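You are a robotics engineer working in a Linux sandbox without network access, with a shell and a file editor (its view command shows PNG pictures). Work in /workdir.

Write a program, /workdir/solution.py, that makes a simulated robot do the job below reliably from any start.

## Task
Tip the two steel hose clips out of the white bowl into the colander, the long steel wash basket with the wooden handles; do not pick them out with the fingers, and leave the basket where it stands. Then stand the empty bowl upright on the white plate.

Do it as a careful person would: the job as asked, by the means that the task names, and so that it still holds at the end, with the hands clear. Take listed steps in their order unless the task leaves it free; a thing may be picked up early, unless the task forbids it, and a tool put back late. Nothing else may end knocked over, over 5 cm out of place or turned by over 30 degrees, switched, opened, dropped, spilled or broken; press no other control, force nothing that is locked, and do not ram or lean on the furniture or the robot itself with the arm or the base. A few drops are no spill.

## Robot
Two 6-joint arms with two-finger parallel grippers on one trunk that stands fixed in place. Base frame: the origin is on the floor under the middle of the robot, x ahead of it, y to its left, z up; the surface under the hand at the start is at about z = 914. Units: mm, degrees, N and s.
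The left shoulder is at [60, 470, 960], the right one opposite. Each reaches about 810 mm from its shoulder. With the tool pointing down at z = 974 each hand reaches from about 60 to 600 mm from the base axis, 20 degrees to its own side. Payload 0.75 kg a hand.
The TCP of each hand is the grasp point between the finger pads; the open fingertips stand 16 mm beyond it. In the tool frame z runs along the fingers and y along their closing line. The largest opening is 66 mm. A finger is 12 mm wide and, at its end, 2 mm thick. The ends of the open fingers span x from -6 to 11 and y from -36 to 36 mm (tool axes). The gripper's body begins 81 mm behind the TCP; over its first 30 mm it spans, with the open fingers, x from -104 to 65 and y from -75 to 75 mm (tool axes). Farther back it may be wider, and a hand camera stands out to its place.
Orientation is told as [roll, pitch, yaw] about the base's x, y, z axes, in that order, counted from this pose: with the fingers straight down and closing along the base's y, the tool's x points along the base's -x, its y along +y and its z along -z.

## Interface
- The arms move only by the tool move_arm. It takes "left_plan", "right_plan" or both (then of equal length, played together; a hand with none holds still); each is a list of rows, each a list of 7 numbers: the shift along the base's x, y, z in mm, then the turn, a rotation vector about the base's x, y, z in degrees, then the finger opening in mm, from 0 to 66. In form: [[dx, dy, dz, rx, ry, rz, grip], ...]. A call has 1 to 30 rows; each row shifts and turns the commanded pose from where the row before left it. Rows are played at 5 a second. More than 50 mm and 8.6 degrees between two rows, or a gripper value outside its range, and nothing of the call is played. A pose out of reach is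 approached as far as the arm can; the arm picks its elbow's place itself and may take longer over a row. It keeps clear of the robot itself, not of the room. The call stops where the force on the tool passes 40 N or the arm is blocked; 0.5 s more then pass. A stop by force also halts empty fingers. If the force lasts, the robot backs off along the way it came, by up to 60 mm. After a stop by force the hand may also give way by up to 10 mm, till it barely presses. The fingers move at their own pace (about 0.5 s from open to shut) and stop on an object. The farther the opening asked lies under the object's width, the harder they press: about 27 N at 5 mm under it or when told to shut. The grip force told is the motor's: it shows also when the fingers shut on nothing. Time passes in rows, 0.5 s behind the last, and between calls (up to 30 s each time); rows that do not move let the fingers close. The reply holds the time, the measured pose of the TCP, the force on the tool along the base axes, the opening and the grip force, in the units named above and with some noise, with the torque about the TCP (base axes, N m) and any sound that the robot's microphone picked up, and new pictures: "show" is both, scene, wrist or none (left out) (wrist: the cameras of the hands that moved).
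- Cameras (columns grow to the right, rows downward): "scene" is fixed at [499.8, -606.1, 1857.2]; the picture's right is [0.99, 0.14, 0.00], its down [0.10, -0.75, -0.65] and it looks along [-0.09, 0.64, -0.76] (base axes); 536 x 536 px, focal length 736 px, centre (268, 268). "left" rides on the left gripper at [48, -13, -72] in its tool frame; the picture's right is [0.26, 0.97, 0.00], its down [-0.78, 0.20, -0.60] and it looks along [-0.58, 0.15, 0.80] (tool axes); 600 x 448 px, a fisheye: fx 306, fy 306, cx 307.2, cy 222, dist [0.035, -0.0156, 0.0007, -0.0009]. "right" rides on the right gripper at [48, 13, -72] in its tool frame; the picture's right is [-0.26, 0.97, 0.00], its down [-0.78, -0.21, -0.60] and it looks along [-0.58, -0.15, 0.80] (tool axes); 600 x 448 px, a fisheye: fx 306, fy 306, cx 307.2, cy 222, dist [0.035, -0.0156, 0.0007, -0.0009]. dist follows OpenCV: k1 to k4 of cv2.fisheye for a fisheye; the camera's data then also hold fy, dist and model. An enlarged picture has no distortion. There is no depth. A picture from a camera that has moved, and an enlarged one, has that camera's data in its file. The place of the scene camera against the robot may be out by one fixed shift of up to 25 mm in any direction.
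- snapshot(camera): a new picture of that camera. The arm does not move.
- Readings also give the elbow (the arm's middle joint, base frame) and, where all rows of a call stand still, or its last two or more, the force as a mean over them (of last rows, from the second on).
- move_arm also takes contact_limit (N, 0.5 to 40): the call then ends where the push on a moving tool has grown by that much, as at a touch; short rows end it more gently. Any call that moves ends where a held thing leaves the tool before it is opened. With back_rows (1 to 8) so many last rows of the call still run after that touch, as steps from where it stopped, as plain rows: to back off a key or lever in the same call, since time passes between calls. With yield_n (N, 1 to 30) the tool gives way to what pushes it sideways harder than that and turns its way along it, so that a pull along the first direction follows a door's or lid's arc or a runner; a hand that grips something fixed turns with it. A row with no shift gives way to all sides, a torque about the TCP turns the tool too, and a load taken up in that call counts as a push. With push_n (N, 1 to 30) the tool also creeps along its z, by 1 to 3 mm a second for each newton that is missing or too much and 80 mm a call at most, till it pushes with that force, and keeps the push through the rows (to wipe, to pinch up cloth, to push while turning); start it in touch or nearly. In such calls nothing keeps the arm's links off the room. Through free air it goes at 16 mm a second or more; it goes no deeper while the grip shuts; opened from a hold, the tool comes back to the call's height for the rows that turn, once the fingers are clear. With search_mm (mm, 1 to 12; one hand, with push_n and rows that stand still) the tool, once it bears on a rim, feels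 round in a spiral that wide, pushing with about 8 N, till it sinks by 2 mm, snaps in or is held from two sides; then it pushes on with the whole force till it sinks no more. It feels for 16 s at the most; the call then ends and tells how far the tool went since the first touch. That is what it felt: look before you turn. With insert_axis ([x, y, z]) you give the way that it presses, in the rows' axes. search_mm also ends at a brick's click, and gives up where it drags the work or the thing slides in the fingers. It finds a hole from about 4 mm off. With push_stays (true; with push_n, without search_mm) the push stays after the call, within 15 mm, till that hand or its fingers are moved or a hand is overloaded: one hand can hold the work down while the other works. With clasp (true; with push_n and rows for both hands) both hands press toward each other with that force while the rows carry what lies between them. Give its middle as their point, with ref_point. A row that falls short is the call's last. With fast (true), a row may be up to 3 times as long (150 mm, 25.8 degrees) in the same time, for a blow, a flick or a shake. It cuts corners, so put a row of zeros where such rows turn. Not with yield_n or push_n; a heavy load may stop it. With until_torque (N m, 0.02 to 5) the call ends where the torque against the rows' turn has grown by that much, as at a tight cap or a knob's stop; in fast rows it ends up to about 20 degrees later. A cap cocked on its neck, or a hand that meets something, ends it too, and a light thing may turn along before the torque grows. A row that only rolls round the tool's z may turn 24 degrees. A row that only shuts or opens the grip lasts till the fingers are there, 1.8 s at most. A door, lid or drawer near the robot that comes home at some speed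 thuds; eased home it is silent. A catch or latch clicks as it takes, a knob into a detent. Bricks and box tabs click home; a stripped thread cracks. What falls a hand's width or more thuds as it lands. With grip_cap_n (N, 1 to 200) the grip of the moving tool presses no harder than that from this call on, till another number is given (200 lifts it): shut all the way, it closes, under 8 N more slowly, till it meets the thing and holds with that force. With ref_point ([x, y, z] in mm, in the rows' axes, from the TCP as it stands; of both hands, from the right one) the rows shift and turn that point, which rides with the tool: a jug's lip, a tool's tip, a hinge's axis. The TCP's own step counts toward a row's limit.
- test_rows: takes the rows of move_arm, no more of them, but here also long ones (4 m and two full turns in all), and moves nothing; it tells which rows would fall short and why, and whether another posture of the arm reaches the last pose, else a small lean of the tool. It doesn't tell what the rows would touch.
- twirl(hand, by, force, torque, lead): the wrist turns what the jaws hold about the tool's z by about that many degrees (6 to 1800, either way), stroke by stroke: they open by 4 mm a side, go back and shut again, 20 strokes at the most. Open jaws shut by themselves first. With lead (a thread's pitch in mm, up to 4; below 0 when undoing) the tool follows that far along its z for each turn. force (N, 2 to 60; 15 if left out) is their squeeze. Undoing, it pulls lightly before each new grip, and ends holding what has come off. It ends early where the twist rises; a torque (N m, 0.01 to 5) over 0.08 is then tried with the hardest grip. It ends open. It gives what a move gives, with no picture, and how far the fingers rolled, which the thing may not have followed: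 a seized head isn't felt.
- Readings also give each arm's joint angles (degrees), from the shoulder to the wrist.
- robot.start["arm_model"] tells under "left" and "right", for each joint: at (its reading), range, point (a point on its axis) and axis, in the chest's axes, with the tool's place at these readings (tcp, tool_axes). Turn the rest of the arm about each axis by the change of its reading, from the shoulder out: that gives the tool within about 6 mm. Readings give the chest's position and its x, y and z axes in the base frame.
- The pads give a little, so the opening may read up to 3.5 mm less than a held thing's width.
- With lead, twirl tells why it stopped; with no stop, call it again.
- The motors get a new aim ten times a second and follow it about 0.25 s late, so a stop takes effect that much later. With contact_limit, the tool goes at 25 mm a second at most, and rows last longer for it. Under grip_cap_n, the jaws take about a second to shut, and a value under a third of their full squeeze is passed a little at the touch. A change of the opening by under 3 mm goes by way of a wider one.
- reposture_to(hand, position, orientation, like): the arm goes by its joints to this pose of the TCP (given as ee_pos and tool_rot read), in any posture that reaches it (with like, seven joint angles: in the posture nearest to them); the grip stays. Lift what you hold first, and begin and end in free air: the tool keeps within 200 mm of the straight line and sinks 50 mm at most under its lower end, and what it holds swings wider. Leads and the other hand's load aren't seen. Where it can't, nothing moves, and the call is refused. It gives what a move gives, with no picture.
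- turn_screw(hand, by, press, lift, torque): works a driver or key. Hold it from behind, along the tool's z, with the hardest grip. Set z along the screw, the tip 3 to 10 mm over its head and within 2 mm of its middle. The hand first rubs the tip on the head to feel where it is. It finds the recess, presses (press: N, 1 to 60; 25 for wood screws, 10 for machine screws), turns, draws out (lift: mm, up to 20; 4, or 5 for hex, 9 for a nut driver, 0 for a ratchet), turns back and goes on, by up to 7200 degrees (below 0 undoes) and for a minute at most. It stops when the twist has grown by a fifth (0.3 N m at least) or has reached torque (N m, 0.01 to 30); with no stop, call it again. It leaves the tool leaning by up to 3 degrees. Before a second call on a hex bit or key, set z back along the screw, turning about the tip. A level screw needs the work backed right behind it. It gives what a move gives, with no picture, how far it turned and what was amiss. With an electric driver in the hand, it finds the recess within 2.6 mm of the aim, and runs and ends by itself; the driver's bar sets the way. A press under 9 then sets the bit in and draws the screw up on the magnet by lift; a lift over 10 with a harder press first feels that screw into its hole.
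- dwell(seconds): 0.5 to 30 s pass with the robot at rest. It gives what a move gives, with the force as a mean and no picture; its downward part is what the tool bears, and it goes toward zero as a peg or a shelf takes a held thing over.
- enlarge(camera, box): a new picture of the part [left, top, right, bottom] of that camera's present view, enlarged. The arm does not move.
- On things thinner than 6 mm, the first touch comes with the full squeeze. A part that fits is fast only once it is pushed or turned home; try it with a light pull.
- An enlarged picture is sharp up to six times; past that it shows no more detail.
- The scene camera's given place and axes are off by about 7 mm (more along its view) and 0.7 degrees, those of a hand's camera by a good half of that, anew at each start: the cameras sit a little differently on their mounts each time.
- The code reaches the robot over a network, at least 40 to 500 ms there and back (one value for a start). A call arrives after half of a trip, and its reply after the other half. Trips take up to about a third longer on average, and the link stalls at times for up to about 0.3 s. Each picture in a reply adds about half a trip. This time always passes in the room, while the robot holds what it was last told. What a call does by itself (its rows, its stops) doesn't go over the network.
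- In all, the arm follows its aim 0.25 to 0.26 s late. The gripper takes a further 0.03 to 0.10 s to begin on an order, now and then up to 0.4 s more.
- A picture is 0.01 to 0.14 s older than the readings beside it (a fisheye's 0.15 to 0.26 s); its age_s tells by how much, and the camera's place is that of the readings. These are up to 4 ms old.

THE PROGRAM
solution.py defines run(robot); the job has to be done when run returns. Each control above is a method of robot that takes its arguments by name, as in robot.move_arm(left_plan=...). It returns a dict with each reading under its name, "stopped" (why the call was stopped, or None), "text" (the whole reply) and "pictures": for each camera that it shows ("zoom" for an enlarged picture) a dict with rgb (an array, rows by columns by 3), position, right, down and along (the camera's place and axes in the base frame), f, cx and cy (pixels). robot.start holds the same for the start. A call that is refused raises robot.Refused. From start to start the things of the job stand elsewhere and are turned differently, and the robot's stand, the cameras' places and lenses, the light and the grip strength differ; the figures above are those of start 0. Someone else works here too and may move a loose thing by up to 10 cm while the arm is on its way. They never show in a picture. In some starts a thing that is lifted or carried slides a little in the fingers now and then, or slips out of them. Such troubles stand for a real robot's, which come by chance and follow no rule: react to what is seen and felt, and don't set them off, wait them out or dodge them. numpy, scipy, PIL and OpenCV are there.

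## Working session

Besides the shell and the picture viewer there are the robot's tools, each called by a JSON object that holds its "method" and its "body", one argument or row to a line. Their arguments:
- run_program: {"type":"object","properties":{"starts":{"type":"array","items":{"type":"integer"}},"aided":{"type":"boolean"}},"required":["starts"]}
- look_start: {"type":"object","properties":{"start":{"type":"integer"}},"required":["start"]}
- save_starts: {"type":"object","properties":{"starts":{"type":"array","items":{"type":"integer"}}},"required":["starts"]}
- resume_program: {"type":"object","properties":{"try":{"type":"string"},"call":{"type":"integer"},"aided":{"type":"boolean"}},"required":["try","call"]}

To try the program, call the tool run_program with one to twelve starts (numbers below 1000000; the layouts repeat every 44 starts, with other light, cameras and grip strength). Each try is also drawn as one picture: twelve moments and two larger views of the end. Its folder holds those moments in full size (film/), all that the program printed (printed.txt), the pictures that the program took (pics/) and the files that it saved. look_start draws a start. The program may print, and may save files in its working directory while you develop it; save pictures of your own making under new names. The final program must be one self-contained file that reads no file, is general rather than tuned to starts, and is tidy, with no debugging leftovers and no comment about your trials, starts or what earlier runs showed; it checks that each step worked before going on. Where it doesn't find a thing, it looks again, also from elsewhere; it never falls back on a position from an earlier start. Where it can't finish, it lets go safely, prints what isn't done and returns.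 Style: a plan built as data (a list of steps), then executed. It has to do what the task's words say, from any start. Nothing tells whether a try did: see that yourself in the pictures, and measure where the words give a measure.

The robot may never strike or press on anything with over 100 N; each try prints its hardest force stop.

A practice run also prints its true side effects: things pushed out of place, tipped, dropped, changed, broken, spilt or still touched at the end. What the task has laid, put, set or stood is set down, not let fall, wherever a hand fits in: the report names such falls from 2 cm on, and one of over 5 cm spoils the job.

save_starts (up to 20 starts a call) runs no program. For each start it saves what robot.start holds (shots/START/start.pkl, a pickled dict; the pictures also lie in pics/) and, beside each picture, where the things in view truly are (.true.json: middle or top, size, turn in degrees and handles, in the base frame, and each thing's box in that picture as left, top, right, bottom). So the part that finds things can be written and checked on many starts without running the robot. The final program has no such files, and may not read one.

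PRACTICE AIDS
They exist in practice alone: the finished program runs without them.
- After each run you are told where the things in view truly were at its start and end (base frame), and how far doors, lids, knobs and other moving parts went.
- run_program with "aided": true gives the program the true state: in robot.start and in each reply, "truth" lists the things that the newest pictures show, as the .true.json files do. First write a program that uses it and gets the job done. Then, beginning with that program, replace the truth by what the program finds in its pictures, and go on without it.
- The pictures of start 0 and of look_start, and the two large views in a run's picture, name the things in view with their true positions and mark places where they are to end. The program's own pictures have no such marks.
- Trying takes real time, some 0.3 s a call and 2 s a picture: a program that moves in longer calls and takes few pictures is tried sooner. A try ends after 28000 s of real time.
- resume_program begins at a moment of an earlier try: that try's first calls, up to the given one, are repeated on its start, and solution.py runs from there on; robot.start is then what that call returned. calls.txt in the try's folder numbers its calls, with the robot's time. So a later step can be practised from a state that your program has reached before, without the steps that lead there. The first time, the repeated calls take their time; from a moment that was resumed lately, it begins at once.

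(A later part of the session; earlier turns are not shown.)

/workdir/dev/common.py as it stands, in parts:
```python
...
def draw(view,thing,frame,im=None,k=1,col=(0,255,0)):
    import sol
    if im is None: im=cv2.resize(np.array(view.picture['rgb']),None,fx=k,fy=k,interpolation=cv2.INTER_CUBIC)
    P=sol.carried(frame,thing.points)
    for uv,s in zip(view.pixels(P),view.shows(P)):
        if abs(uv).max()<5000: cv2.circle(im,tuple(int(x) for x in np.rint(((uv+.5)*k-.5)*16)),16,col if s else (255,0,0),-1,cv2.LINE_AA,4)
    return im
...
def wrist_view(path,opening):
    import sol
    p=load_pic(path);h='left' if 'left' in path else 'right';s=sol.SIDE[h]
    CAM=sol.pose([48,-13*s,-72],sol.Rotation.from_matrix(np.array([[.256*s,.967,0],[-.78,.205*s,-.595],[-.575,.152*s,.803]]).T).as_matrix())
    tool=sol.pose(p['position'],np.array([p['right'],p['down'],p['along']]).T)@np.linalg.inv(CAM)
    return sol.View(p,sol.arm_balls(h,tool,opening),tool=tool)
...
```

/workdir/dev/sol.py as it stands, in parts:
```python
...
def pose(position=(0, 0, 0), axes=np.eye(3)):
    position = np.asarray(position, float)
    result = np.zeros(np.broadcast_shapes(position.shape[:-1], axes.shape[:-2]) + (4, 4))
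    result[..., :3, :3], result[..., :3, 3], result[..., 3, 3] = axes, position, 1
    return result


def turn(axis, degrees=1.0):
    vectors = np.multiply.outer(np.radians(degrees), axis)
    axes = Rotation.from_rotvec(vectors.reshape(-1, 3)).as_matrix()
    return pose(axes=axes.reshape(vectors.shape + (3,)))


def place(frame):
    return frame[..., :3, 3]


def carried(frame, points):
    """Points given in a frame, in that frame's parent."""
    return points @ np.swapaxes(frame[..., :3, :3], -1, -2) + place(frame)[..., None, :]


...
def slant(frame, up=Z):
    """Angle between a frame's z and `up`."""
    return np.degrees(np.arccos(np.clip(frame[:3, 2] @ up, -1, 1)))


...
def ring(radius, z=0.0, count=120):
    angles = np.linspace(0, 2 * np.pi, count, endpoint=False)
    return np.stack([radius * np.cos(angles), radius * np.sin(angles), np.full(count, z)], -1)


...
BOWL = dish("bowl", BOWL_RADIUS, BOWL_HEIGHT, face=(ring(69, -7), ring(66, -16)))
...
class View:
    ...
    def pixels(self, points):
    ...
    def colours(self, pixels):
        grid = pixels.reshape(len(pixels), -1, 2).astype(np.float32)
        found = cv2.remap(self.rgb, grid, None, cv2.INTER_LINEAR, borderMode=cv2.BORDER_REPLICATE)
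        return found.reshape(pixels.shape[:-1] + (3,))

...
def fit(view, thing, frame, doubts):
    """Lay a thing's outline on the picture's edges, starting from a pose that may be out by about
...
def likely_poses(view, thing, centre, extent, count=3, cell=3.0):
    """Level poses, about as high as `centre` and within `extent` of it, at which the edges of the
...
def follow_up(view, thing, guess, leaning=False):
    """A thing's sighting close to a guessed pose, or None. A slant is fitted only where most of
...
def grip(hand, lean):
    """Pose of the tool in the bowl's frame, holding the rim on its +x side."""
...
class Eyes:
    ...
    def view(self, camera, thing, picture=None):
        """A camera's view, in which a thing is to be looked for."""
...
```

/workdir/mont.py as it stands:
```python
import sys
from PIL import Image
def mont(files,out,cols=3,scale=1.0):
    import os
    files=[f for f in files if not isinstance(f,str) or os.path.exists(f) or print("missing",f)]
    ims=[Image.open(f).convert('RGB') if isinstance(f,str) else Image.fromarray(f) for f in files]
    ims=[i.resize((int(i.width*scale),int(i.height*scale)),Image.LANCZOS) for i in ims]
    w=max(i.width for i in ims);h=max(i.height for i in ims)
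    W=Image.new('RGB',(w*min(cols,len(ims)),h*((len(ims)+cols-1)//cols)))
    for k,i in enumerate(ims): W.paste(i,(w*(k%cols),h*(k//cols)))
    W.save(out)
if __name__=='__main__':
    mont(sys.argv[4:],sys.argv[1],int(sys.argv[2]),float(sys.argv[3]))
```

View /tmp/m.png

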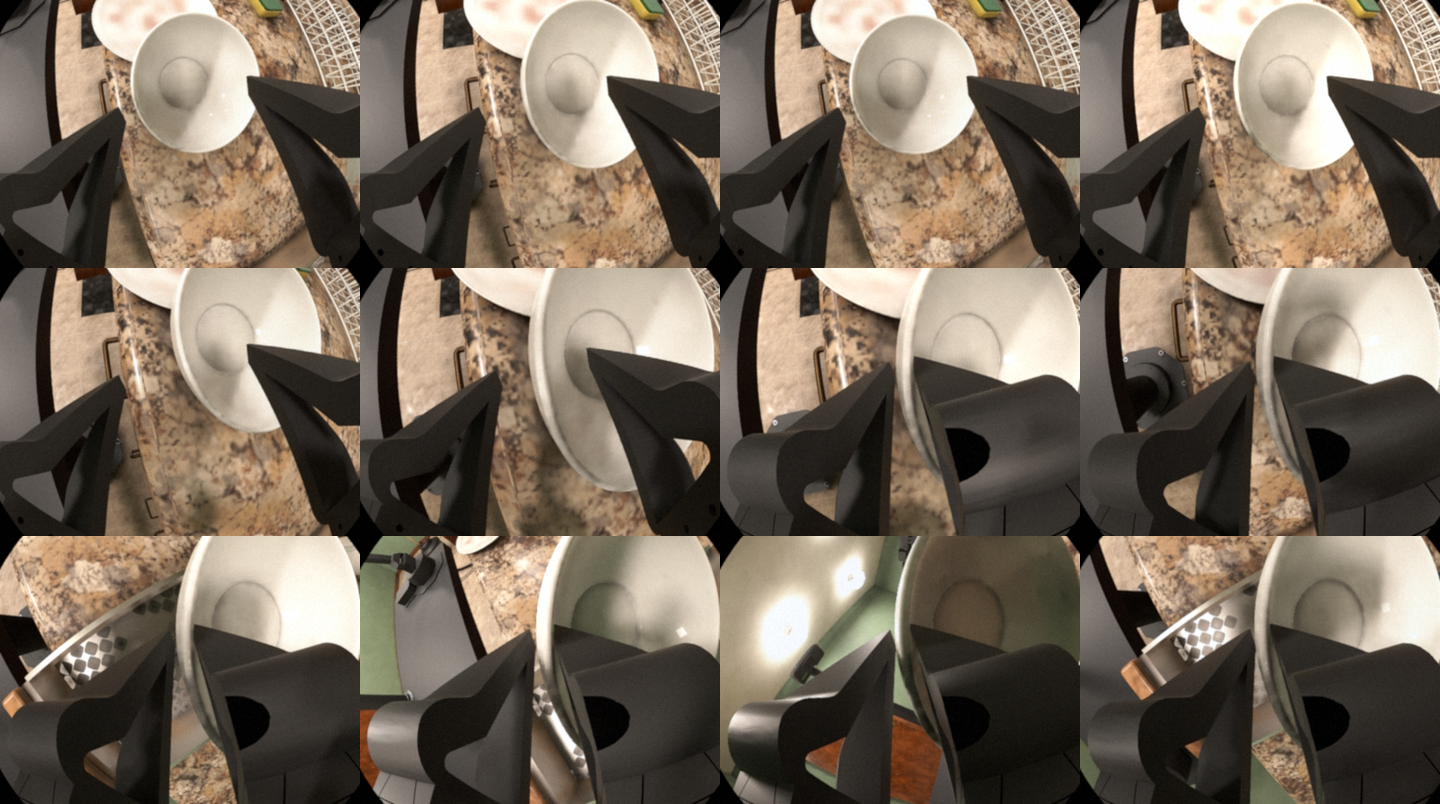

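```bash
cd /workdir && cat dev/t14.py; cat runs/010_start11/pics/264_right.json | tr -d ' \n'; echo; python - <<'E'
import json
t=json.load(open('/workdir/shots/0/pics/000_scene.true.json'))
print([x for x in t['things'] if 'bowl' in x['name']])
E
ls runs; grep -h "held" runs/00[4-8]*/log.txt | head -20 | cut -c1-160
```

```text
from common import *
from sol import *
import glob,time
ims=[]
for run,lean in (('008_start0',25),('004_start6',35),('004_start5',35)):
  g0=g=np.linalg.inv(grip('left',lean))
  ns=(19,22,26,30,33,35,38,42,65,67,71,74,77,79,82,85,105,108,110,113,116,120,122,124,128,129,131,135) if run[2]=='8' else (5,8,9,10,11,12,14,15,16,18,19)
  for n in ns:
    v=wrist_view(f'../runs/{run}/pics/{n:03d}_left.png',10);t=time.time()
    h=held_pose(v,g)
    if h is not None: g=h
    print(n,None if h is None else ((np.linalg.inv(g0)@h)[:2,2]*57).round(),round(clutter(v,v.tool@g)*100),end=' | ')
    if run[-1]=='5' and n>11 or h is None: ims.append(draw(v,FAR_RIM,v.tool@g))
  print()
mont(ims[:12],'/workdir/pics/m.png',4,0.6)
{"position":[409.7,-209.9,1192.0],"right":[0.9226,-0.3283,0.2026],"down":[-0.3821,-0.85,0.3626],"along":[0.0532,-0.412,-0.9097],"f":306.0,"cx":307.2,"cy":222.0,"fy":306.0,"dist":[0.035,-0.0156,0.0007,-0.0009],"model":"fisheye","age_s":0.237}
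[{'name': 'cereal bowl', 'centre': [520.0, 100.0, 948.0], 'size': [150.0, 148.0, 68.0], 'yaw': -90.0, 'tilt': 0, 'foot_top_z': [914.0, 982.0], 'box': [309, 251, 408, 336]}]
002_start2
003_start0
003_start3
004_start4
004_start5
004_start6
004_start7
004_start8
004_start9
007_start1
007_start10
007_start14
007_start4
007_start46
007_start51
007_start52
007_start6
007_start8
007_start9
007_start93
007_start97
008_start0
008_start1
009_start1
009_start10
009_start11
009_start14
009_start4
009_start97
010_start11
STOP stopped in row 6 (left hand): the held thing left the tool; the commanded pose is now the measured one
  held 14 (array([ 60.,   0., -28.]), array([-1.,  1., -2.]), 'tilt 3') sup 0.89 sh 0.46
  held 16 None sup 0.20 sh 0.43
  held 18 None sup 0.17 sh 0.42
  held 21 None sup 0.01 sh 0.36
  held 24 None sup 0.03 sh 0.36
  held 26 None sup -0.07 sh 0.37
  held 28 None sup -0.04 sh 0.37
  held 30 None sup 0.14 sh 0.38
  held 33 None sup 0.16 sh 0.50
  held 50 (array([ 65.,  -0., -22.]), array([-0.,  1., -2.]), 'tilt 3') sup 0.92 sh 0.47
  held 52 None sup 0.01 sh 0.42
  held 54 None sup -0.04 sh 0.38
  held 57 None sup -0.00 sh 0.38
  held 60 None sup 0.14 sh 0.33
  held 62 None sup -0.15 sh 0.38
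  held 64 None sup 0.01 sh 0.33
  held 66 None sup 0.19 sh 0.43
  held 69 None sup 0.04 sh 0.36
  held 86 (array([ 60.,  -0., -28.]), array([-2.,  2., -1.]), 'tilt 3') sup 0.83 sh 0.44
```

```bash
cd /workdir/dev && cat > t19.py <<'E'
from common import *
import glob
out={}
for run in sorted(glob.glob('../runs/*')):
    seqs=[];cur=[]
    for f in sorted(glob.glob(run+'/pics/*_left.png')+glob.glob(run+'/pics/*_right.png')):
        im=np.array(Image.open(f).convert('L')).astype(float)
        if 'right' in f: im=np.roll(im[:,::-1],14,1)
        shut=np.percentile(im[215:300,80:180],90)<125 and np.percentile(im[290:380,360:440],90)<110 and im[215:300,80:180].std()<25 and im[290:380,360:440].std()<20 and np.percentile(im[185:215,200:240],90)<90
        if shut: cur.append(f)
        elif cur: seqs.append(cur);cur=[]
    if cur: seqs.append(cur)
    out[run]=seqs;print(run,[(s[0][-13:-4],len(s)) for s in seqs])
pickle.dump(out,open('inhand.pkl','wb'))
S=[s for r in out.values() for s in r if len(s)>2]
mont([x for s in S for x in (s[0],s[-1])][:80],'/tmp/m.png',10,0.32)
E
python t19.py
```

```text
../runs/002_start2 []
../runs/003_start0 []
../runs/003_start3 []
../runs/004_start4 []
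../runs/004_start5 [('/012_left', 1), ('/016_left', 1)]
../runs/004_start6 []
../runs/004_start7 []
../runs/004_start8 [('/014_left', 1)]
../runs/004_start9 [('/011_left', 7)]
../runs/007_start1 []
../runs/007_start10 []
../runs/007_start14 []
../runs/007_start4 []
../runs/007_start46 []
../runs/007_start51 []
../runs/007_start52 []
../runs/007_start6 []
../runs/007_start8 []
../runs/007_start9 []
../runs/007_start93 []
../runs/007_start97 []
../runs/008_start0 [('/108_left', 1)]
../runs/008_start1 []
../runs/009_start1 []
../runs/009_start10 [('/026_left', 3), ('/041_left', 1), ('/051_left', 1)]
../runs/009_start11 [('035_right', 1), ('086_right', 1), ('091_right', 2), ('/123_left', 1)]
../runs/009_start14 [('/032_left', 1)]
../runs/009_start4 [('/032_left', 1)]
../runs/009_start97 [('/019_left', 1), ('/034_left', 1)]
../runs/010_start11 [('262_right', 2)]
```

View /tmp/m.png

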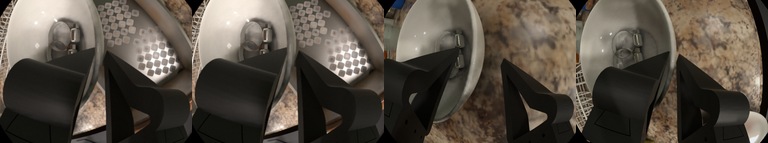

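```bash
cd /workdir/dev && cat > t19.py <<'E'
from common import *
import glob,re
S=[]
for run in sorted(glob.glob('../runs/*')):
    if not os.path.exists(run+'/log.txt'): continue
    calls=[l.split() for l in open(run+'/calls.txt') if l[0].isdigit()]
    files=[f for f in sorted(glob.glob(run+'/pics/*.png')) if '/000_' not in f]
    pc=[int(c[0]) for c in calls if c[3] in('snapshot','enlarge')]
    off=110 if '010_' in run else 0
    m=dict(zip(pc[::-1],files[::-1]))
    cur=[]
    for l in open(run+'/log.txt'):
        if l.startswith('GRASP') and cur: S.append(cur);cur=[]
        if l.startswith('  held'):
            n=int(l.split()[1]); n=n+off if n+off in m else n
            cur.append(m[n])
    if cur:S.append(cur)
for r in (5,6,9):
    S.append([f'../runs/004_start{r}/pics/{n:03d}_left.png' for n in (5,8,9,10,11,12,14,15,16,18,19) if os.path.exists(f'../runs/004_start{r}/pics/{n:03d}_left.png')])
pickle.dump(S,open('inhand.pkl','wb'))
print([(s[0][8:-4],len(s)) for s in S])
mont([x for s in S for x in (s[0],s[-1])][:80],'/tmp/m.png',8,0.36)
E
python t19.py
```

```text
[('008_start0/pics/017_left', 9), ('008_start0/pics/063_left', 9), ('008_start0/pics/105_left', 11), ('009_start1/pics/023_right', 6), ('009_start1/pics/060_left', 4), ('009_start10/pics/028_left', 7), ('009_start11/pics/027_right', 7), ('009_start11/pics/086_right', 7), ('009_start11/pics/123_left', 2), ('009_start14/pics/021_left', 7), ('009_start4/pics/021_left', 7), ('009_start97/pics/021_left', 9), ('010_start11/pics/250_right', 6), ('004_start5/pics/005_left', 11), ('004_start6/pics/005_left', 11), ('004_start9/pics/005_left', 9)]
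```

View /tmp/m.png

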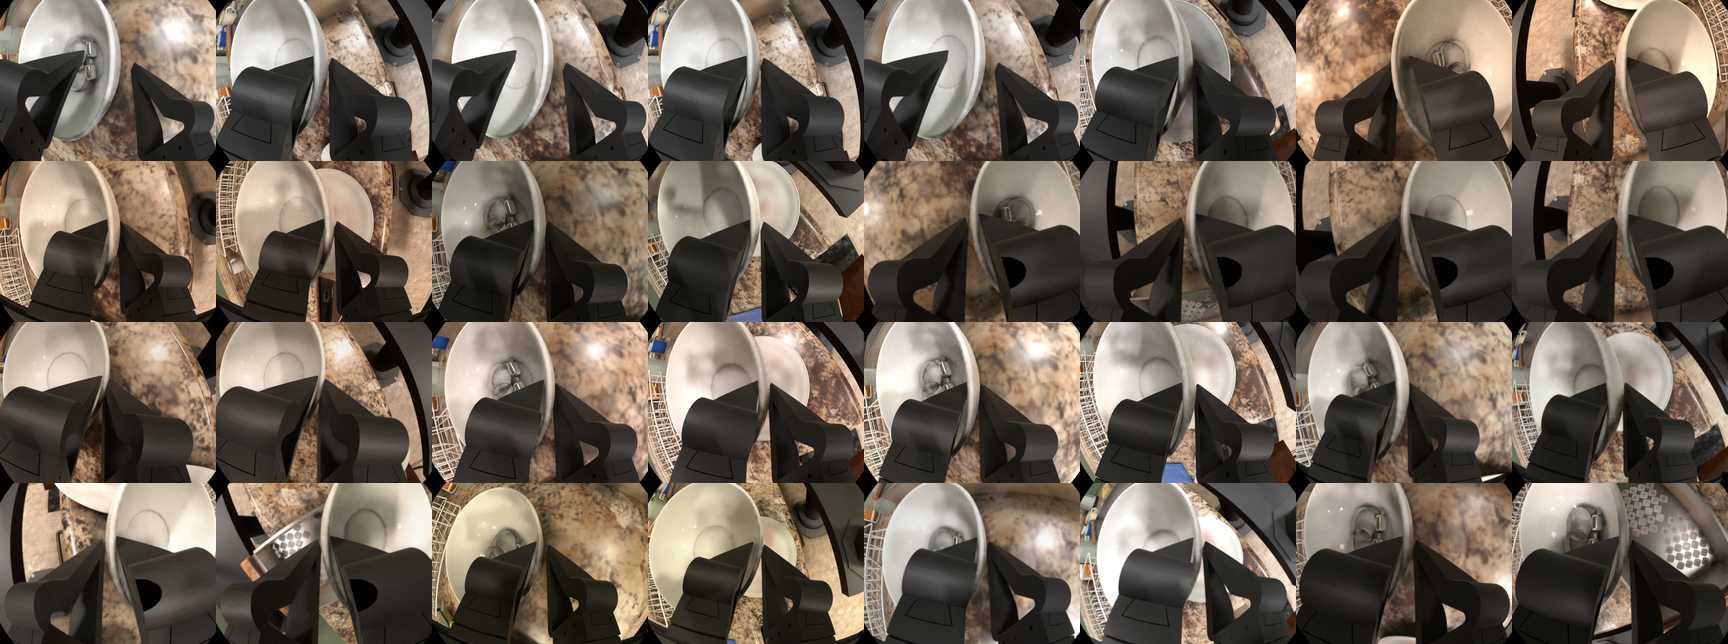

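```bash
cd /workdir/dev && cat > t20.py <<'E'
from common import *
from sol import *
import glob
from scipy.optimize import minimize
F=['../runs/009_start11/pics/%s.png'%n for n in ('114_left','119_left','110_right','076_right','053_right')]+[sorted(glob.glob(f'../runs/009_start{s}/pics/*left.png'))[-1] for s in (1,4,10,14,97)]
ims=[]
for f in F:
    v=wrist_view(f,66)
    c=place(v.tool)*[1,1,0]+[50,0,981]
    best=None
    for g in likely_poses(v,BOWL,c,(120,120)):
        s=follow_up(v,BOWL,g)
        if s: break
    def dark(r,z,dx,dy):
        c=[v.colours(v.pixels(carried(s.pose,ring(r+d,z,60)+[dx,dy,0]))).mean(-1) for d in(-1.5,0,1.5)]
        return (c[0]+c[2]-2*c[1]).mean()
    b=max((dark(r,z,dx,dy),r,z,dx,dy) for r in np.arange(22,36,.5) for z in (-60,) for dx in np.arange(-7,7.1,1) for dy in np.arange(-7,7.1,1))
    e=place(np.linalg.inv(s.pose)@pose(v.eye))
    print(np.round(b,1),e)
    ims.append(draw(v,replace(BOWL,points=np.vstack([BOWL.points,ring(b[1],b[2],30)+[b[3],b[4],0]])),s.pose))
mont(ims[:6],'/tmp/m.png',3,0.8)
E
python t20.py
```

```text
[  6.9  34.5 -60.    1.   -1. ] [-123.07   97.08  195.97]
[ 12.1  34.5 -60.    2.   -1. ] [-92.75  72.77 123.06]
[  2.9  33.5 -60.    1.    1. ] [-88.83 -45.91 210.03]
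[  3.4  34.  -60.    3.   -1. ] [-116.31  -35.95  191.78]
[  4.3  34.  -60.    1.    0. ] [-80.12 -33.48 211.22]
[  6.9  35.  -60.    2.   -1. ] [-127.45   17.41  190.31]
[  8.  35. -60.   1.  -2.] [-91.75  74.5  194.79]
[  5.9  34.5 -60.    0.   -1. ] [-73.19  90.82 208.44]
[  8.6  35.  -60.    1.   -1. ] [-84.64  92.3  188.95]
[  3.3  35.5 -60.   -3.    1. ] [-81.29 100.17 198.75]
```

```bash
cd /workdir/dev && cat > t21.py <<'E'
from common import *
from sol import *
import sys
S=pickle.load(open('inhand.pkl','rb'))
HELD=replace(BOWL,points=np.vstack([ring(75,-1),ring(34,-57,60)]),tangents=np.cross(Z,np.vstack([ring(1),ring(1,count=60)])))
ims=[]
for s in S:
    h='left' if 'left' in s[0] else 'right'
    lean=35 if '004' in s[0] or '009_start1/' in s[0] and h=='right' else 15 if '010' in s[0] else 25
    if '008' in s[0]: s=s[1:]
    g0=g=np.linalg.inv(grip(h,lean));print(s[0])
    for k,f in enumerate(s):
        v=wrist_view(f,10)
        si=fit(v,HELD,v.tool@g,np.diag([4 if k==0 else 1.5]*3+[5]*3))
        g=np.linalg.inv(v.tool)@si.pose;d=np.linalg.inv(g0)@g
        print('%d,%d,%d r%d,%d s%.2f/%.2f'%(*place(d).round(),*(d[:2,2]*57).round(),si.support,si.share),end=' | ')
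        if k in(0,len(s)-1): ims.append(draw(v,HELD,si.pose))
    print()
mont(ims[6:],'/tmp/m.png',6,0.5)
E
python t21.py
```

```text
../runs/008_start0/pics/019_left.png
-1,-5,4 r-1,-2 s0.65/0.39 | -2,-8,3 r-1,-3 s0.77/0.38 | -2,-8,3 r-1,-3 s0.78/0.38 | -5,-9,3 r-1,-3 s0.72/0.39 | -2,-9,4 r-2,-3 s0.66/0.38 | -2,-9,4 r-2,-3 s0.70/0.38 | -2,-8,4 r-1,-3 s0.81/0.38 | -1,-9,4 r-2,-3 s0.82/0.38 | 
../runs/008_start0/pics/065_left.png
-1,-5,2 r2,-1 s0.73/0.40 | -1,-5,2 r2,-2 s0.65/0.40 | -2,-7,4 r0,-2 s0.82/0.39 | -5,-8,3 r0,-2 s0.78/0.41 | -3,-7,3 r0,-2 s0.66/0.41 | -4,-7,2 r1,-2 s0.64/0.41 | -2,-7,4 r0,-2 s0.86/0.39 | -2,-8,5 r-1,-2 s0.85/0.39 | 
../runs/008_start0/pics/108_left.png
3,-8,5 r1,-5 s0.69/0.43 | 3,-8,6 r1,-5 s0.61/0.43 | 3,-8,6 r1,-5 s0.66/0.42 | 5,-11,7 r0,-6 s0.72/0.43 | 1,-8,3 r3,-6 s0.57/0.44 | 0,-9,1 r4,-6 s0.58/0.44 | 2,-8,4 r2,-6 s0.64/0.44 | -1,-7,6 r0,-5 s0.75/0.39 | -1,-6,6 r0,-5 s0.75/0.38 | -1,-6,6 r0,-5 s0.78/0.39 | 
../runs/009_start1/pics/023_right.png
4,5,9 r10,6 s0.68/0.39 | 2,7,7 r10,2 s0.17/0.38 | 0,11,2 r15,11 s0.13/0.41 | 0,11,3 r16,6 s0.38/0.41 | 1,9,4 r14,7 s0.22/0.41 | 0,11,0 r13,12 s0.22/0.43 | 
../runs/009_start1/pics/060_left.png
5,-10,-4 r0,-7 s0.53/0.46 | 3,-9,-3 r-2,-6 s0.57/0.43 | 0,-10,-4 r-1,-7 s0.55/0.42 | -1,-7,-6 r0,-6 s0.65/0.43 | 
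../runs/009_start10/pics/028_left.png
5,-11,8 r3,-6 s0.54/0.44 | 1,-7,9 r7,-4 s0.41/0.46 | 0,-8,8 r1,-10 s0.51/0.42 | -2,-7,6 r3,-10 s0.67/0.41 | -4,-3,4 r5,-10 s0.64/0.42 | -3,-2,2 r6,-12 s0.79/0.44 | -4,0,1 r7,-12 s0.72/0.44 | 
../runs/009_start11/pics/027_right.png
-1,2,6 r9,1 s0.63/0.36 | 0,5,4 r6,1 s0.57/0.44 | 0,6,4 r6,1 s0.55/0.46 | -1,4,4 r7,3 s0.45/0.44 | 0,4,5 r7,2 s0.52/0.44 | 0,4,6 r8,2 s0.43/0.40 | 0,5,5 r7,3 s0.53/0.45 | 
../runs/009_start11/pics/086_right.png
1,3,9 r9,3 s0.65/0.37 | 1,2,9 r5,3 s0.66/0.39 | 1,5,6 r7,4 s0.56/0.46 | 0,3,4 r7,8 s0.54/0.45 | 0,-1,8 r11,9 s0.43/0.36 | 1,0,10 r10,9 s0.39/0.34 | 1,-2,9 r6,9 s0.61/0.41 | 
../runs/009_start11/pics/123_left.png
-4,0,0 r0,3 s-0.07/0.42 | -5,1,0 r0,7 s-0.13/0.41 | 
../runs/009_start14/pics/021_left.png
5,-7,3 r2,-3 s0.74/0.45 | 4,-10,0 r-1,-4 s0.68/0.43 | 4,-9,-1 r-1,-4 s0.79/0.43 | 2,-11,-1 r-2,-5 s0.63/0.41 | 3,-9,-2 r-1,-5 s0.66/0.44 | 4,-10,-1 r-1,-4 s0.72/0.43 | 4,-10,-1 r-1,-4 s0.76/0.43 | 
../runs/009_start4/pics/021_left.png
2,-5,5 r2,-5 s0.67/0.43 | 1,-6,5 r0,-6 s0.66/0.42 | 1,-9,4 r1,-7 s0.73/0.42 | -2,-10,3 r1,-7 s0.63/0.39 | 0,-9,3 r1,-7 s0.68/0.42 | 0,-8,3 r1,-8 s0.68/0.43 | 1,-8,4 r1,-8 s0.70/0.43 | 
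../runs/009_start97/pics/021_left.png
1,-9,3 r3,-5 s0.56/0.43 | 5,-15,0 r-2,-7 s0.35/0.43 | 5,-16,0 r-2,-7 s0.42/0.42 | 5,-14,1 r-2,-6 s0.38/0.41 | 4,-17,-5 r1,-10 s0.51/0.47 | 1,-16,-7 r2,-9 s0.61/0.46 | 0,-15,-6 r2,-8 s0.63/0.46 | 0,-15,-6 r1,-8 s0.62/0.45 | 0,-15,-6 r2,-8 s0.59/0.45 | 
../runs/010_start11/pics/250_right.png
-3,2,1 r10,-1 s0.34/0.45 | 2,2,9 r8,1 s0.43/0.39 | 2,2,9 r8,1 s0.53/0.39 | 4,2,11 r6,0 s0.48/0.41 | 1,1,9 r10,1 s0.43/0.36 | 2,1,10 r10,1 s0.61/0.36 | 
../runs/004_start5/pics/005_left.png
-8,4,-17 r11,2 s0.52/0.52 | -13,3,-11 r13,1 s0.81/0.53 | -12,1,-10 r12,1 s0.84/0.52 | -12,1,-10 r12,1 s0.80/0.52 | -12,1,-10 r12,1 s0.84/0.53 | -10,1,-8 r13,0 s0.72/0.51 | -7,2,-3 r17,1 s0.58/0.52 | -6,3,-2 r18,1 s0.69/0.47 | -6,2,-1 r18,0 s0.59/0.44 | -6,2,-1 r17,0 s0.84/0.46 | -6,2,-2 r17,0 s0.77/0.47 | 
../runs/004_start6/pics/005_left.png
1,-5,-7 r0,-3 s0.72/0.45 | 2,-6,-5 r0,-4 s0.72/0.45 | 2,-5,-5 r1,-4 s0.73/0.46 | 0,-7,-5 r0,-5 s0.68/0.44 | 0,-6,-6 r0,-4 s0.70/0.43 | 0,-6,-6 r0,-4 s0.61/0.44 | 2,-5,-8 r2,-5 s0.57/0.47 | 1,-6,-6 r1,-4 s0.65/0.46 | 1,-5,-5 r1,-4 s0.66/0.47 | 2,-5,-5 r1,-4 s0.79/0.46 | 2,-5,-5 r0,-4 s0.75/0.44 | 
../runs/004_start9/pics/005_left.png
4,-4,11 r3,-1 s0.08/0.48 | 4,-4,13 r4,4 s0.03/0.44 | 4,-4,13 r4,4 s0.01/0.42 | 3,-3,13 r4,-2 s0.31/0.47 | 4,-3,14 r6,0 s0.30/0.42 | 4,-3,14 r6,-2 s0.29/0.42 | 4,-4,14 r6,-1 s0.29/0.42 | 4,-3,13 r6,-3 s0.21/0.47 | 3,-3,13 r6,-3 s0.19/0.47 | 
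```

View /tmp/m.png

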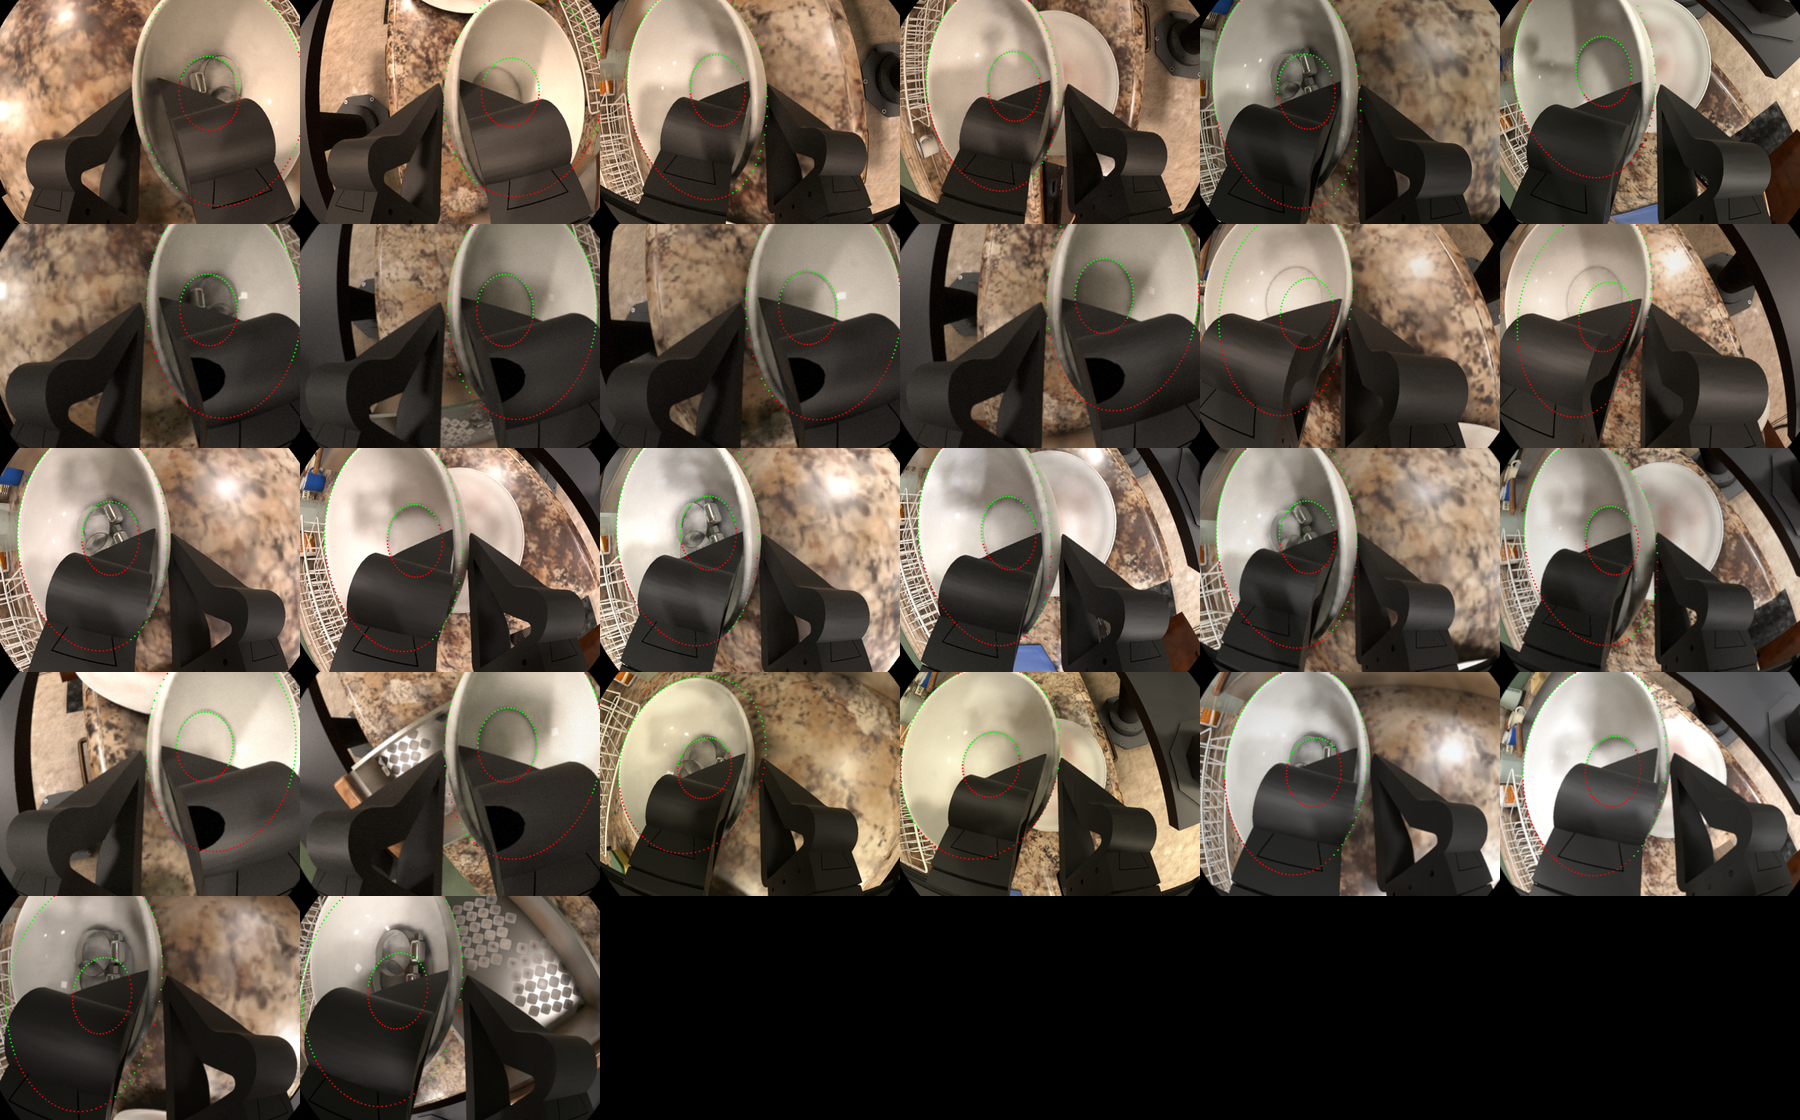

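```bash
cd /workdir/dev && cat > t21.py <<'E'
from common import *
from sol import *
import sys,time
S=pickle.load(open('inhand.pkl','rb'))
def close_outline(view,frame):
    points=np.vstack([ring(75,-1.5,720),ring(34,-57,330)])
    length=np.cumsum(1/np.linalg.norm(carried(frame,points)-view.eye,axis=1))
    points=points[np.searchsorted(length,np.linspace(0,length[-1],180,endpoint=False))]
    return replace(BOWL,points=points,tangents=np.cross(Z,points)/50)
ims=[];t0=time.time();n=0
for s in S:
    h='left' if 'left' in s[0] else 'right'
    lean=35 if '004' in s[0] or '009_start1/' in s[0] and h=='right' else 15 if '010' in s[0] else 25
    if '008' in s[0]: s=s[1:]
    g0=g=np.linalg.inv(grip(h,lean));print(s[0])
    for k,f in enumerate(s):
        v=wrist_view(f,10);n+=1
        HELD=close_outline(v,v.tool@g)
        R=[fit(v,HELD,v.tool@g@turn(sl),np.diag([4]*3+[6]*3)) for sl in [np.zeros(3),*ring(12,count=5),*ring(24,count=8)]]
        si=max(R,key=lambda r:r.support)
        far=max([r.support for r in R if slant(r.pose,si.pose[:3,2])>12]+[0])
        if si.support>0.55: g=np.linalg.inv(v.tool)@si.pose
        d=np.linalg.inv(v.tool@g0)@si.pose
        print('%d,%d,%d r%d,%d s%.2f/%.2f/%.2f'%(*place(d).round(),*(d[:2,2]*57).round(),si.support,R[0].support,far),end=' | ')
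        if k in(0,len(s)-1): ims.append(draw(v,HELD,si.pose))
    print()
mont(ims[6:],'/tmp/m.png',6,0.5);print((time.time()-t0)/n)
E
python t21.py
```

```text
../runs/008_start0/pics/019_left.png
-2,-8,4 r-1,-3 s0.75/0.61/0.40 | -10,-6,0 r0,-3 s0.80/0.78/0.40 | -13,-5,-3 r2,-4 s0.80/0.78/0.34 | -5,-8,3 r-1,-3 s0.72/0.71/0.36 | -2,-9,4 r-2,-3 s0.68/0.68/0.46 | -1,-9,5 r-2,-3 s0.77/0.77/0.42 | -1,-8,5 r-2,-3 s0.85/0.83/0.29 | 0,-9,5 r-2,-3 s0.83/0.77/0.38 | 
../runs/008_start0/pics/065_left.png
-2,-7,5 r0,-2 s0.86/0.63/0.46 | -1,-8,6 r-1,-2 s0.85/0.84/0.40 | -2,-7,5 r0,-2 s0.83/0.82/0.41 | -4,-8,5 r-1,-2 s0.85/0.83/0.51 | -3,-8,4 r0,-2 s0.74/0.73/0.40 | -5,-7,2 r1,-2 s0.74/0.73/0.41 | -2,-8,5 r0,-2 s0.88/0.88/0.29 | -2,-8,5 r0,-2 s0.88/0.87/0.35 | 
../runs/008_start0/pics/108_left.png
0,-8,7 r-1,-4 s0.83/0.60/0.47 | -1,-7,7 r0,-4 s0.81/0.79/0.42 | 0,-7,7 r-1,-4 s0.84/0.80/0.36 | -3,-8,6 r-1,-5 s0.83/0.82/0.51 | -1,-7,7 r0,-5 s0.71/0.71/0.43 | -2,-6,6 r0,-5 s0.72/0.72/0.45 | 0,-7,7 r-1,-4 s0.83/0.80/0.30 | 0,-7,7 r-1,-5 s0.74/0.73/0.36 | -1,-7,7 r0,-5 s0.78/0.75/0.22 | -1,-7,7 r0,-5 s0.80/0.80/0.48 | 
../runs/009_start1/pics/023_right.png
8,6,12 r11,5 s0.80/0.33/0.33 | 0,10,-2 r-1,6 s0.75/0.47/0.47 | -4,10,-4 r-1,6 s0.85/0.85/0.44 | -5,8,-6 r0,7 s0.81/0.81/0.53 | 1,8,1 r1,5 s0.79/0.79/0.38 | -4,10,-5 r-1,6 s0.83/0.83/0.41 | 
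../runs/009_start1/pics/060_left.png
1,-9,-4 r-1,-7 s0.76/0.76/0.42 | -2,-6,-7 r1,-7 s0.75/0.73/0.39 | -6,-6,-9 r1,-7 s0.69/0.67/0.43 | -5,-7,-7 r1,-7 s0.70/0.70/0.34 | 
../runs/009_start10/pics/028_left.png
-3,-6,-1 r9,-6 s0.76/0.74/0.33 | -1,-5,6 r10,-4 s0.62/0.61/0.21 | -4,-4,-1 r8,-11 s0.63/0.63/0.55 | -4,-4,0 r8,-12 s0.76/0.73/0.31 | -5,-4,-2 r9,-13 s0.71/0.71/0.43 | -4,-3,1 r7,-13 s0.80/0.80/0.44 | -3,-3,1 r7,-13 s0.79/0.79/0.40 | 
../runs/009_start11/pics/027_right.png
-5,-2,2 r12,1 s0.71/0.70/0.25 | -2,4,2 r8,1 s0.72/0.55/0.44 | -3,3,-1 r9,3 s0.75/0.73/0.35 | -6,2,4 r6,2 s0.60/0.51/0.22 | -1,4,5 r8,2 s0.62/0.59/0.30 | -1,3,4 r9,3 s0.53/0.50/0.27 | -2,4,3 r9,3 s0.64/0.61/0.37 | 
../runs/009_start11/pics/086_right.png
0,2,6 r10,4 s0.69/0.68/0.26 | -4,2,7 r7,3 s0.62/0.57/0.31 | 0,4,5 r9,4 s0.63/0.54/0.23 | -2,2,2 r9,8 s0.59/0.59/0.17 | -1,-2,7 r12,9 s0.55/0.55/0.21 | 1,-1,9 r10,9 s0.46/0.46/0.18 | -2,1,10 r4,10 s0.60/0.57/0.21 | 
../runs/009_start11/pics/123_left.png
-7,4,6 r11,0 s0.77/0.14/0.14 | -9,6,4 r12,1 s0.74/0.74/0.26 | 
../runs/009_start14/pics/021_left.png
5,-7,4 r2,-3 s0.73/0.72/0.51 | 3,-11,1 r-2,-4 s0.68/0.67/0.44 | 4,-9,0 r-1,-4 s0.77/0.77/0.50 | 3,-11,1 r-2,-4 s0.66/0.65/0.39 | 4,-10,0 r-1,-4 s0.72/0.70/0.40 | 4,-12,1 r-2,-4 s0.71/0.69/0.36 | 5,-12,3 r-3,-4 s0.75/0.70/0.42 | 
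../runs/009_start4/pics/021_left.png
-2,-8,-4 r8,-9 s0.76/0.72/0.41 | -4,-7,-7 r8,-9 s0.75/0.73/0.32 | -2,-8,2 r2,-7 s0.78/0.74/0.37 | -3,-8,-6 r8,-9 s0.69/0.66/0.51 | 0,-9,4 r1,-7 s0.69/0.69/0.40 | 0,-8,4 r1,-8 s0.70/0.66/0.41 | -2,-9,4 r0,-8 s0.72/0.70/0.34 | 
../runs/009_start97/pics/021_left.png
-4,-9,-4 r8,-7 s0.75/0.74/0.54 | -8,-13,-2 r-2,-6 s0.76/0.70/0.45 | -8,-12,-14 r6,-10 s0.72/0.70/0.42 | -7,-12,-14 r7,-8 s0.48/0.40/0.33 | -6,-12,-4 r-3,-5 s0.72/0.54/0.49 | -4,-15,0 r-3,-6 s0.77/0.77/0.30 | -4,-15,0 r-4,-6 s0.78/0.77/0.45 | -3,-16,1 r-4,-6 s0.79/0.78/0.24 | -4,-15,0 r-4,-6 s0.79/0.79/0.42 | 
../runs/010_start11/pics/250_right.png
-1,2,5 r10,0 s0.65/0.61/0.15 | 2,2,10 r7,1 s0.49/0.44/0.21 | 2,2,8 r8,2 s0.61/0.57/0.21 | 3,4,9 r7,2 s0.59/0.55/0.27 | 0,0,10 r12,-4 s0.50/0.47/0.25 | 0,1,13 r7,1 s0.67/0.59/0.40 | 
../runs/004_start5/pics/005_left.png
-10,-5,-12 r7,-1 s0.84/0.84/0.37 | -14,3,-11 r13,2 s0.82/0.81/0.32 | -9,-2,-7 r11,0 s0.87/0.86/0.40 | -10,-1,-9 r11,0 s0.84/0.81/0.31 | -9,-2,-7 r11,0 s0.87/0.87/0.28 | -9,0,-7 r13,0 s0.78/0.78/0.59 | -7,2,-2 r17,0 s0.64/0.64/0.28 | -8,5,-2 r18,2 s0.72/0.69/0.33 | -6,3,-1 r18,1 s0.65/0.65/0.35 | -6,2,-1 r17,0 s0.86/0.85/0.39 | -6,1,-1 r17,0 s0.80/0.79/0.29 | 
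../runs/004_start6/pics/005_left.png
-5,-3,-11 r1,-4 s0.78/0.73/0.43 | -5,-2,-9 r2,-4 s0.77/0.73/0.41 | -6,3,-9 r2,-2 s0.77/0.74/0.43 | -7,1,-14 r5,-5 s0.77/0.71/0.31 | -3,-1,-15 r7,-6 s0.70/0.70/0.34 | 1,-5,-9 r3,-5 s0.69/0.67/0.50 | 0,-4,-10 r4,-6 s0.65/0.63/0.30 | 1,-6,-5 r1,-5 s0.71/0.70/0.41 | 2,-5,-4 r1,-4 s0.73/0.70/0.32 | 2,-5,-4 r1,-4 s0.79/0.78/0.43 | 2,-6,-4 r0,-4 s0.79/0.79/0.42 | 
../runs/004_start9/pics/005_left.png
0,3,4 r7,-20 s0.70/0.63/0.37 | -6,6,5 r7,-19 s0.65/0.58/0.31 | -3,7,1 r9,-22 s0.73/0.64/0.17 | -3,7,0 r9,-22 s0.63/0.63/0.34 | -4,7,0 r10,-21 s0.66/0.58/0.31 | -4,8,-1 r9,-23 s0.64/0.63/0.37 | -3,7,1 r9,-22 s0.65/0.58/0.29 | -4,6,1 r10,-21 s0.65/0.61/0.32 | -3,6,1 r10,-20 s0.67/0.66/0.24 | 
0.3988109756918514
```

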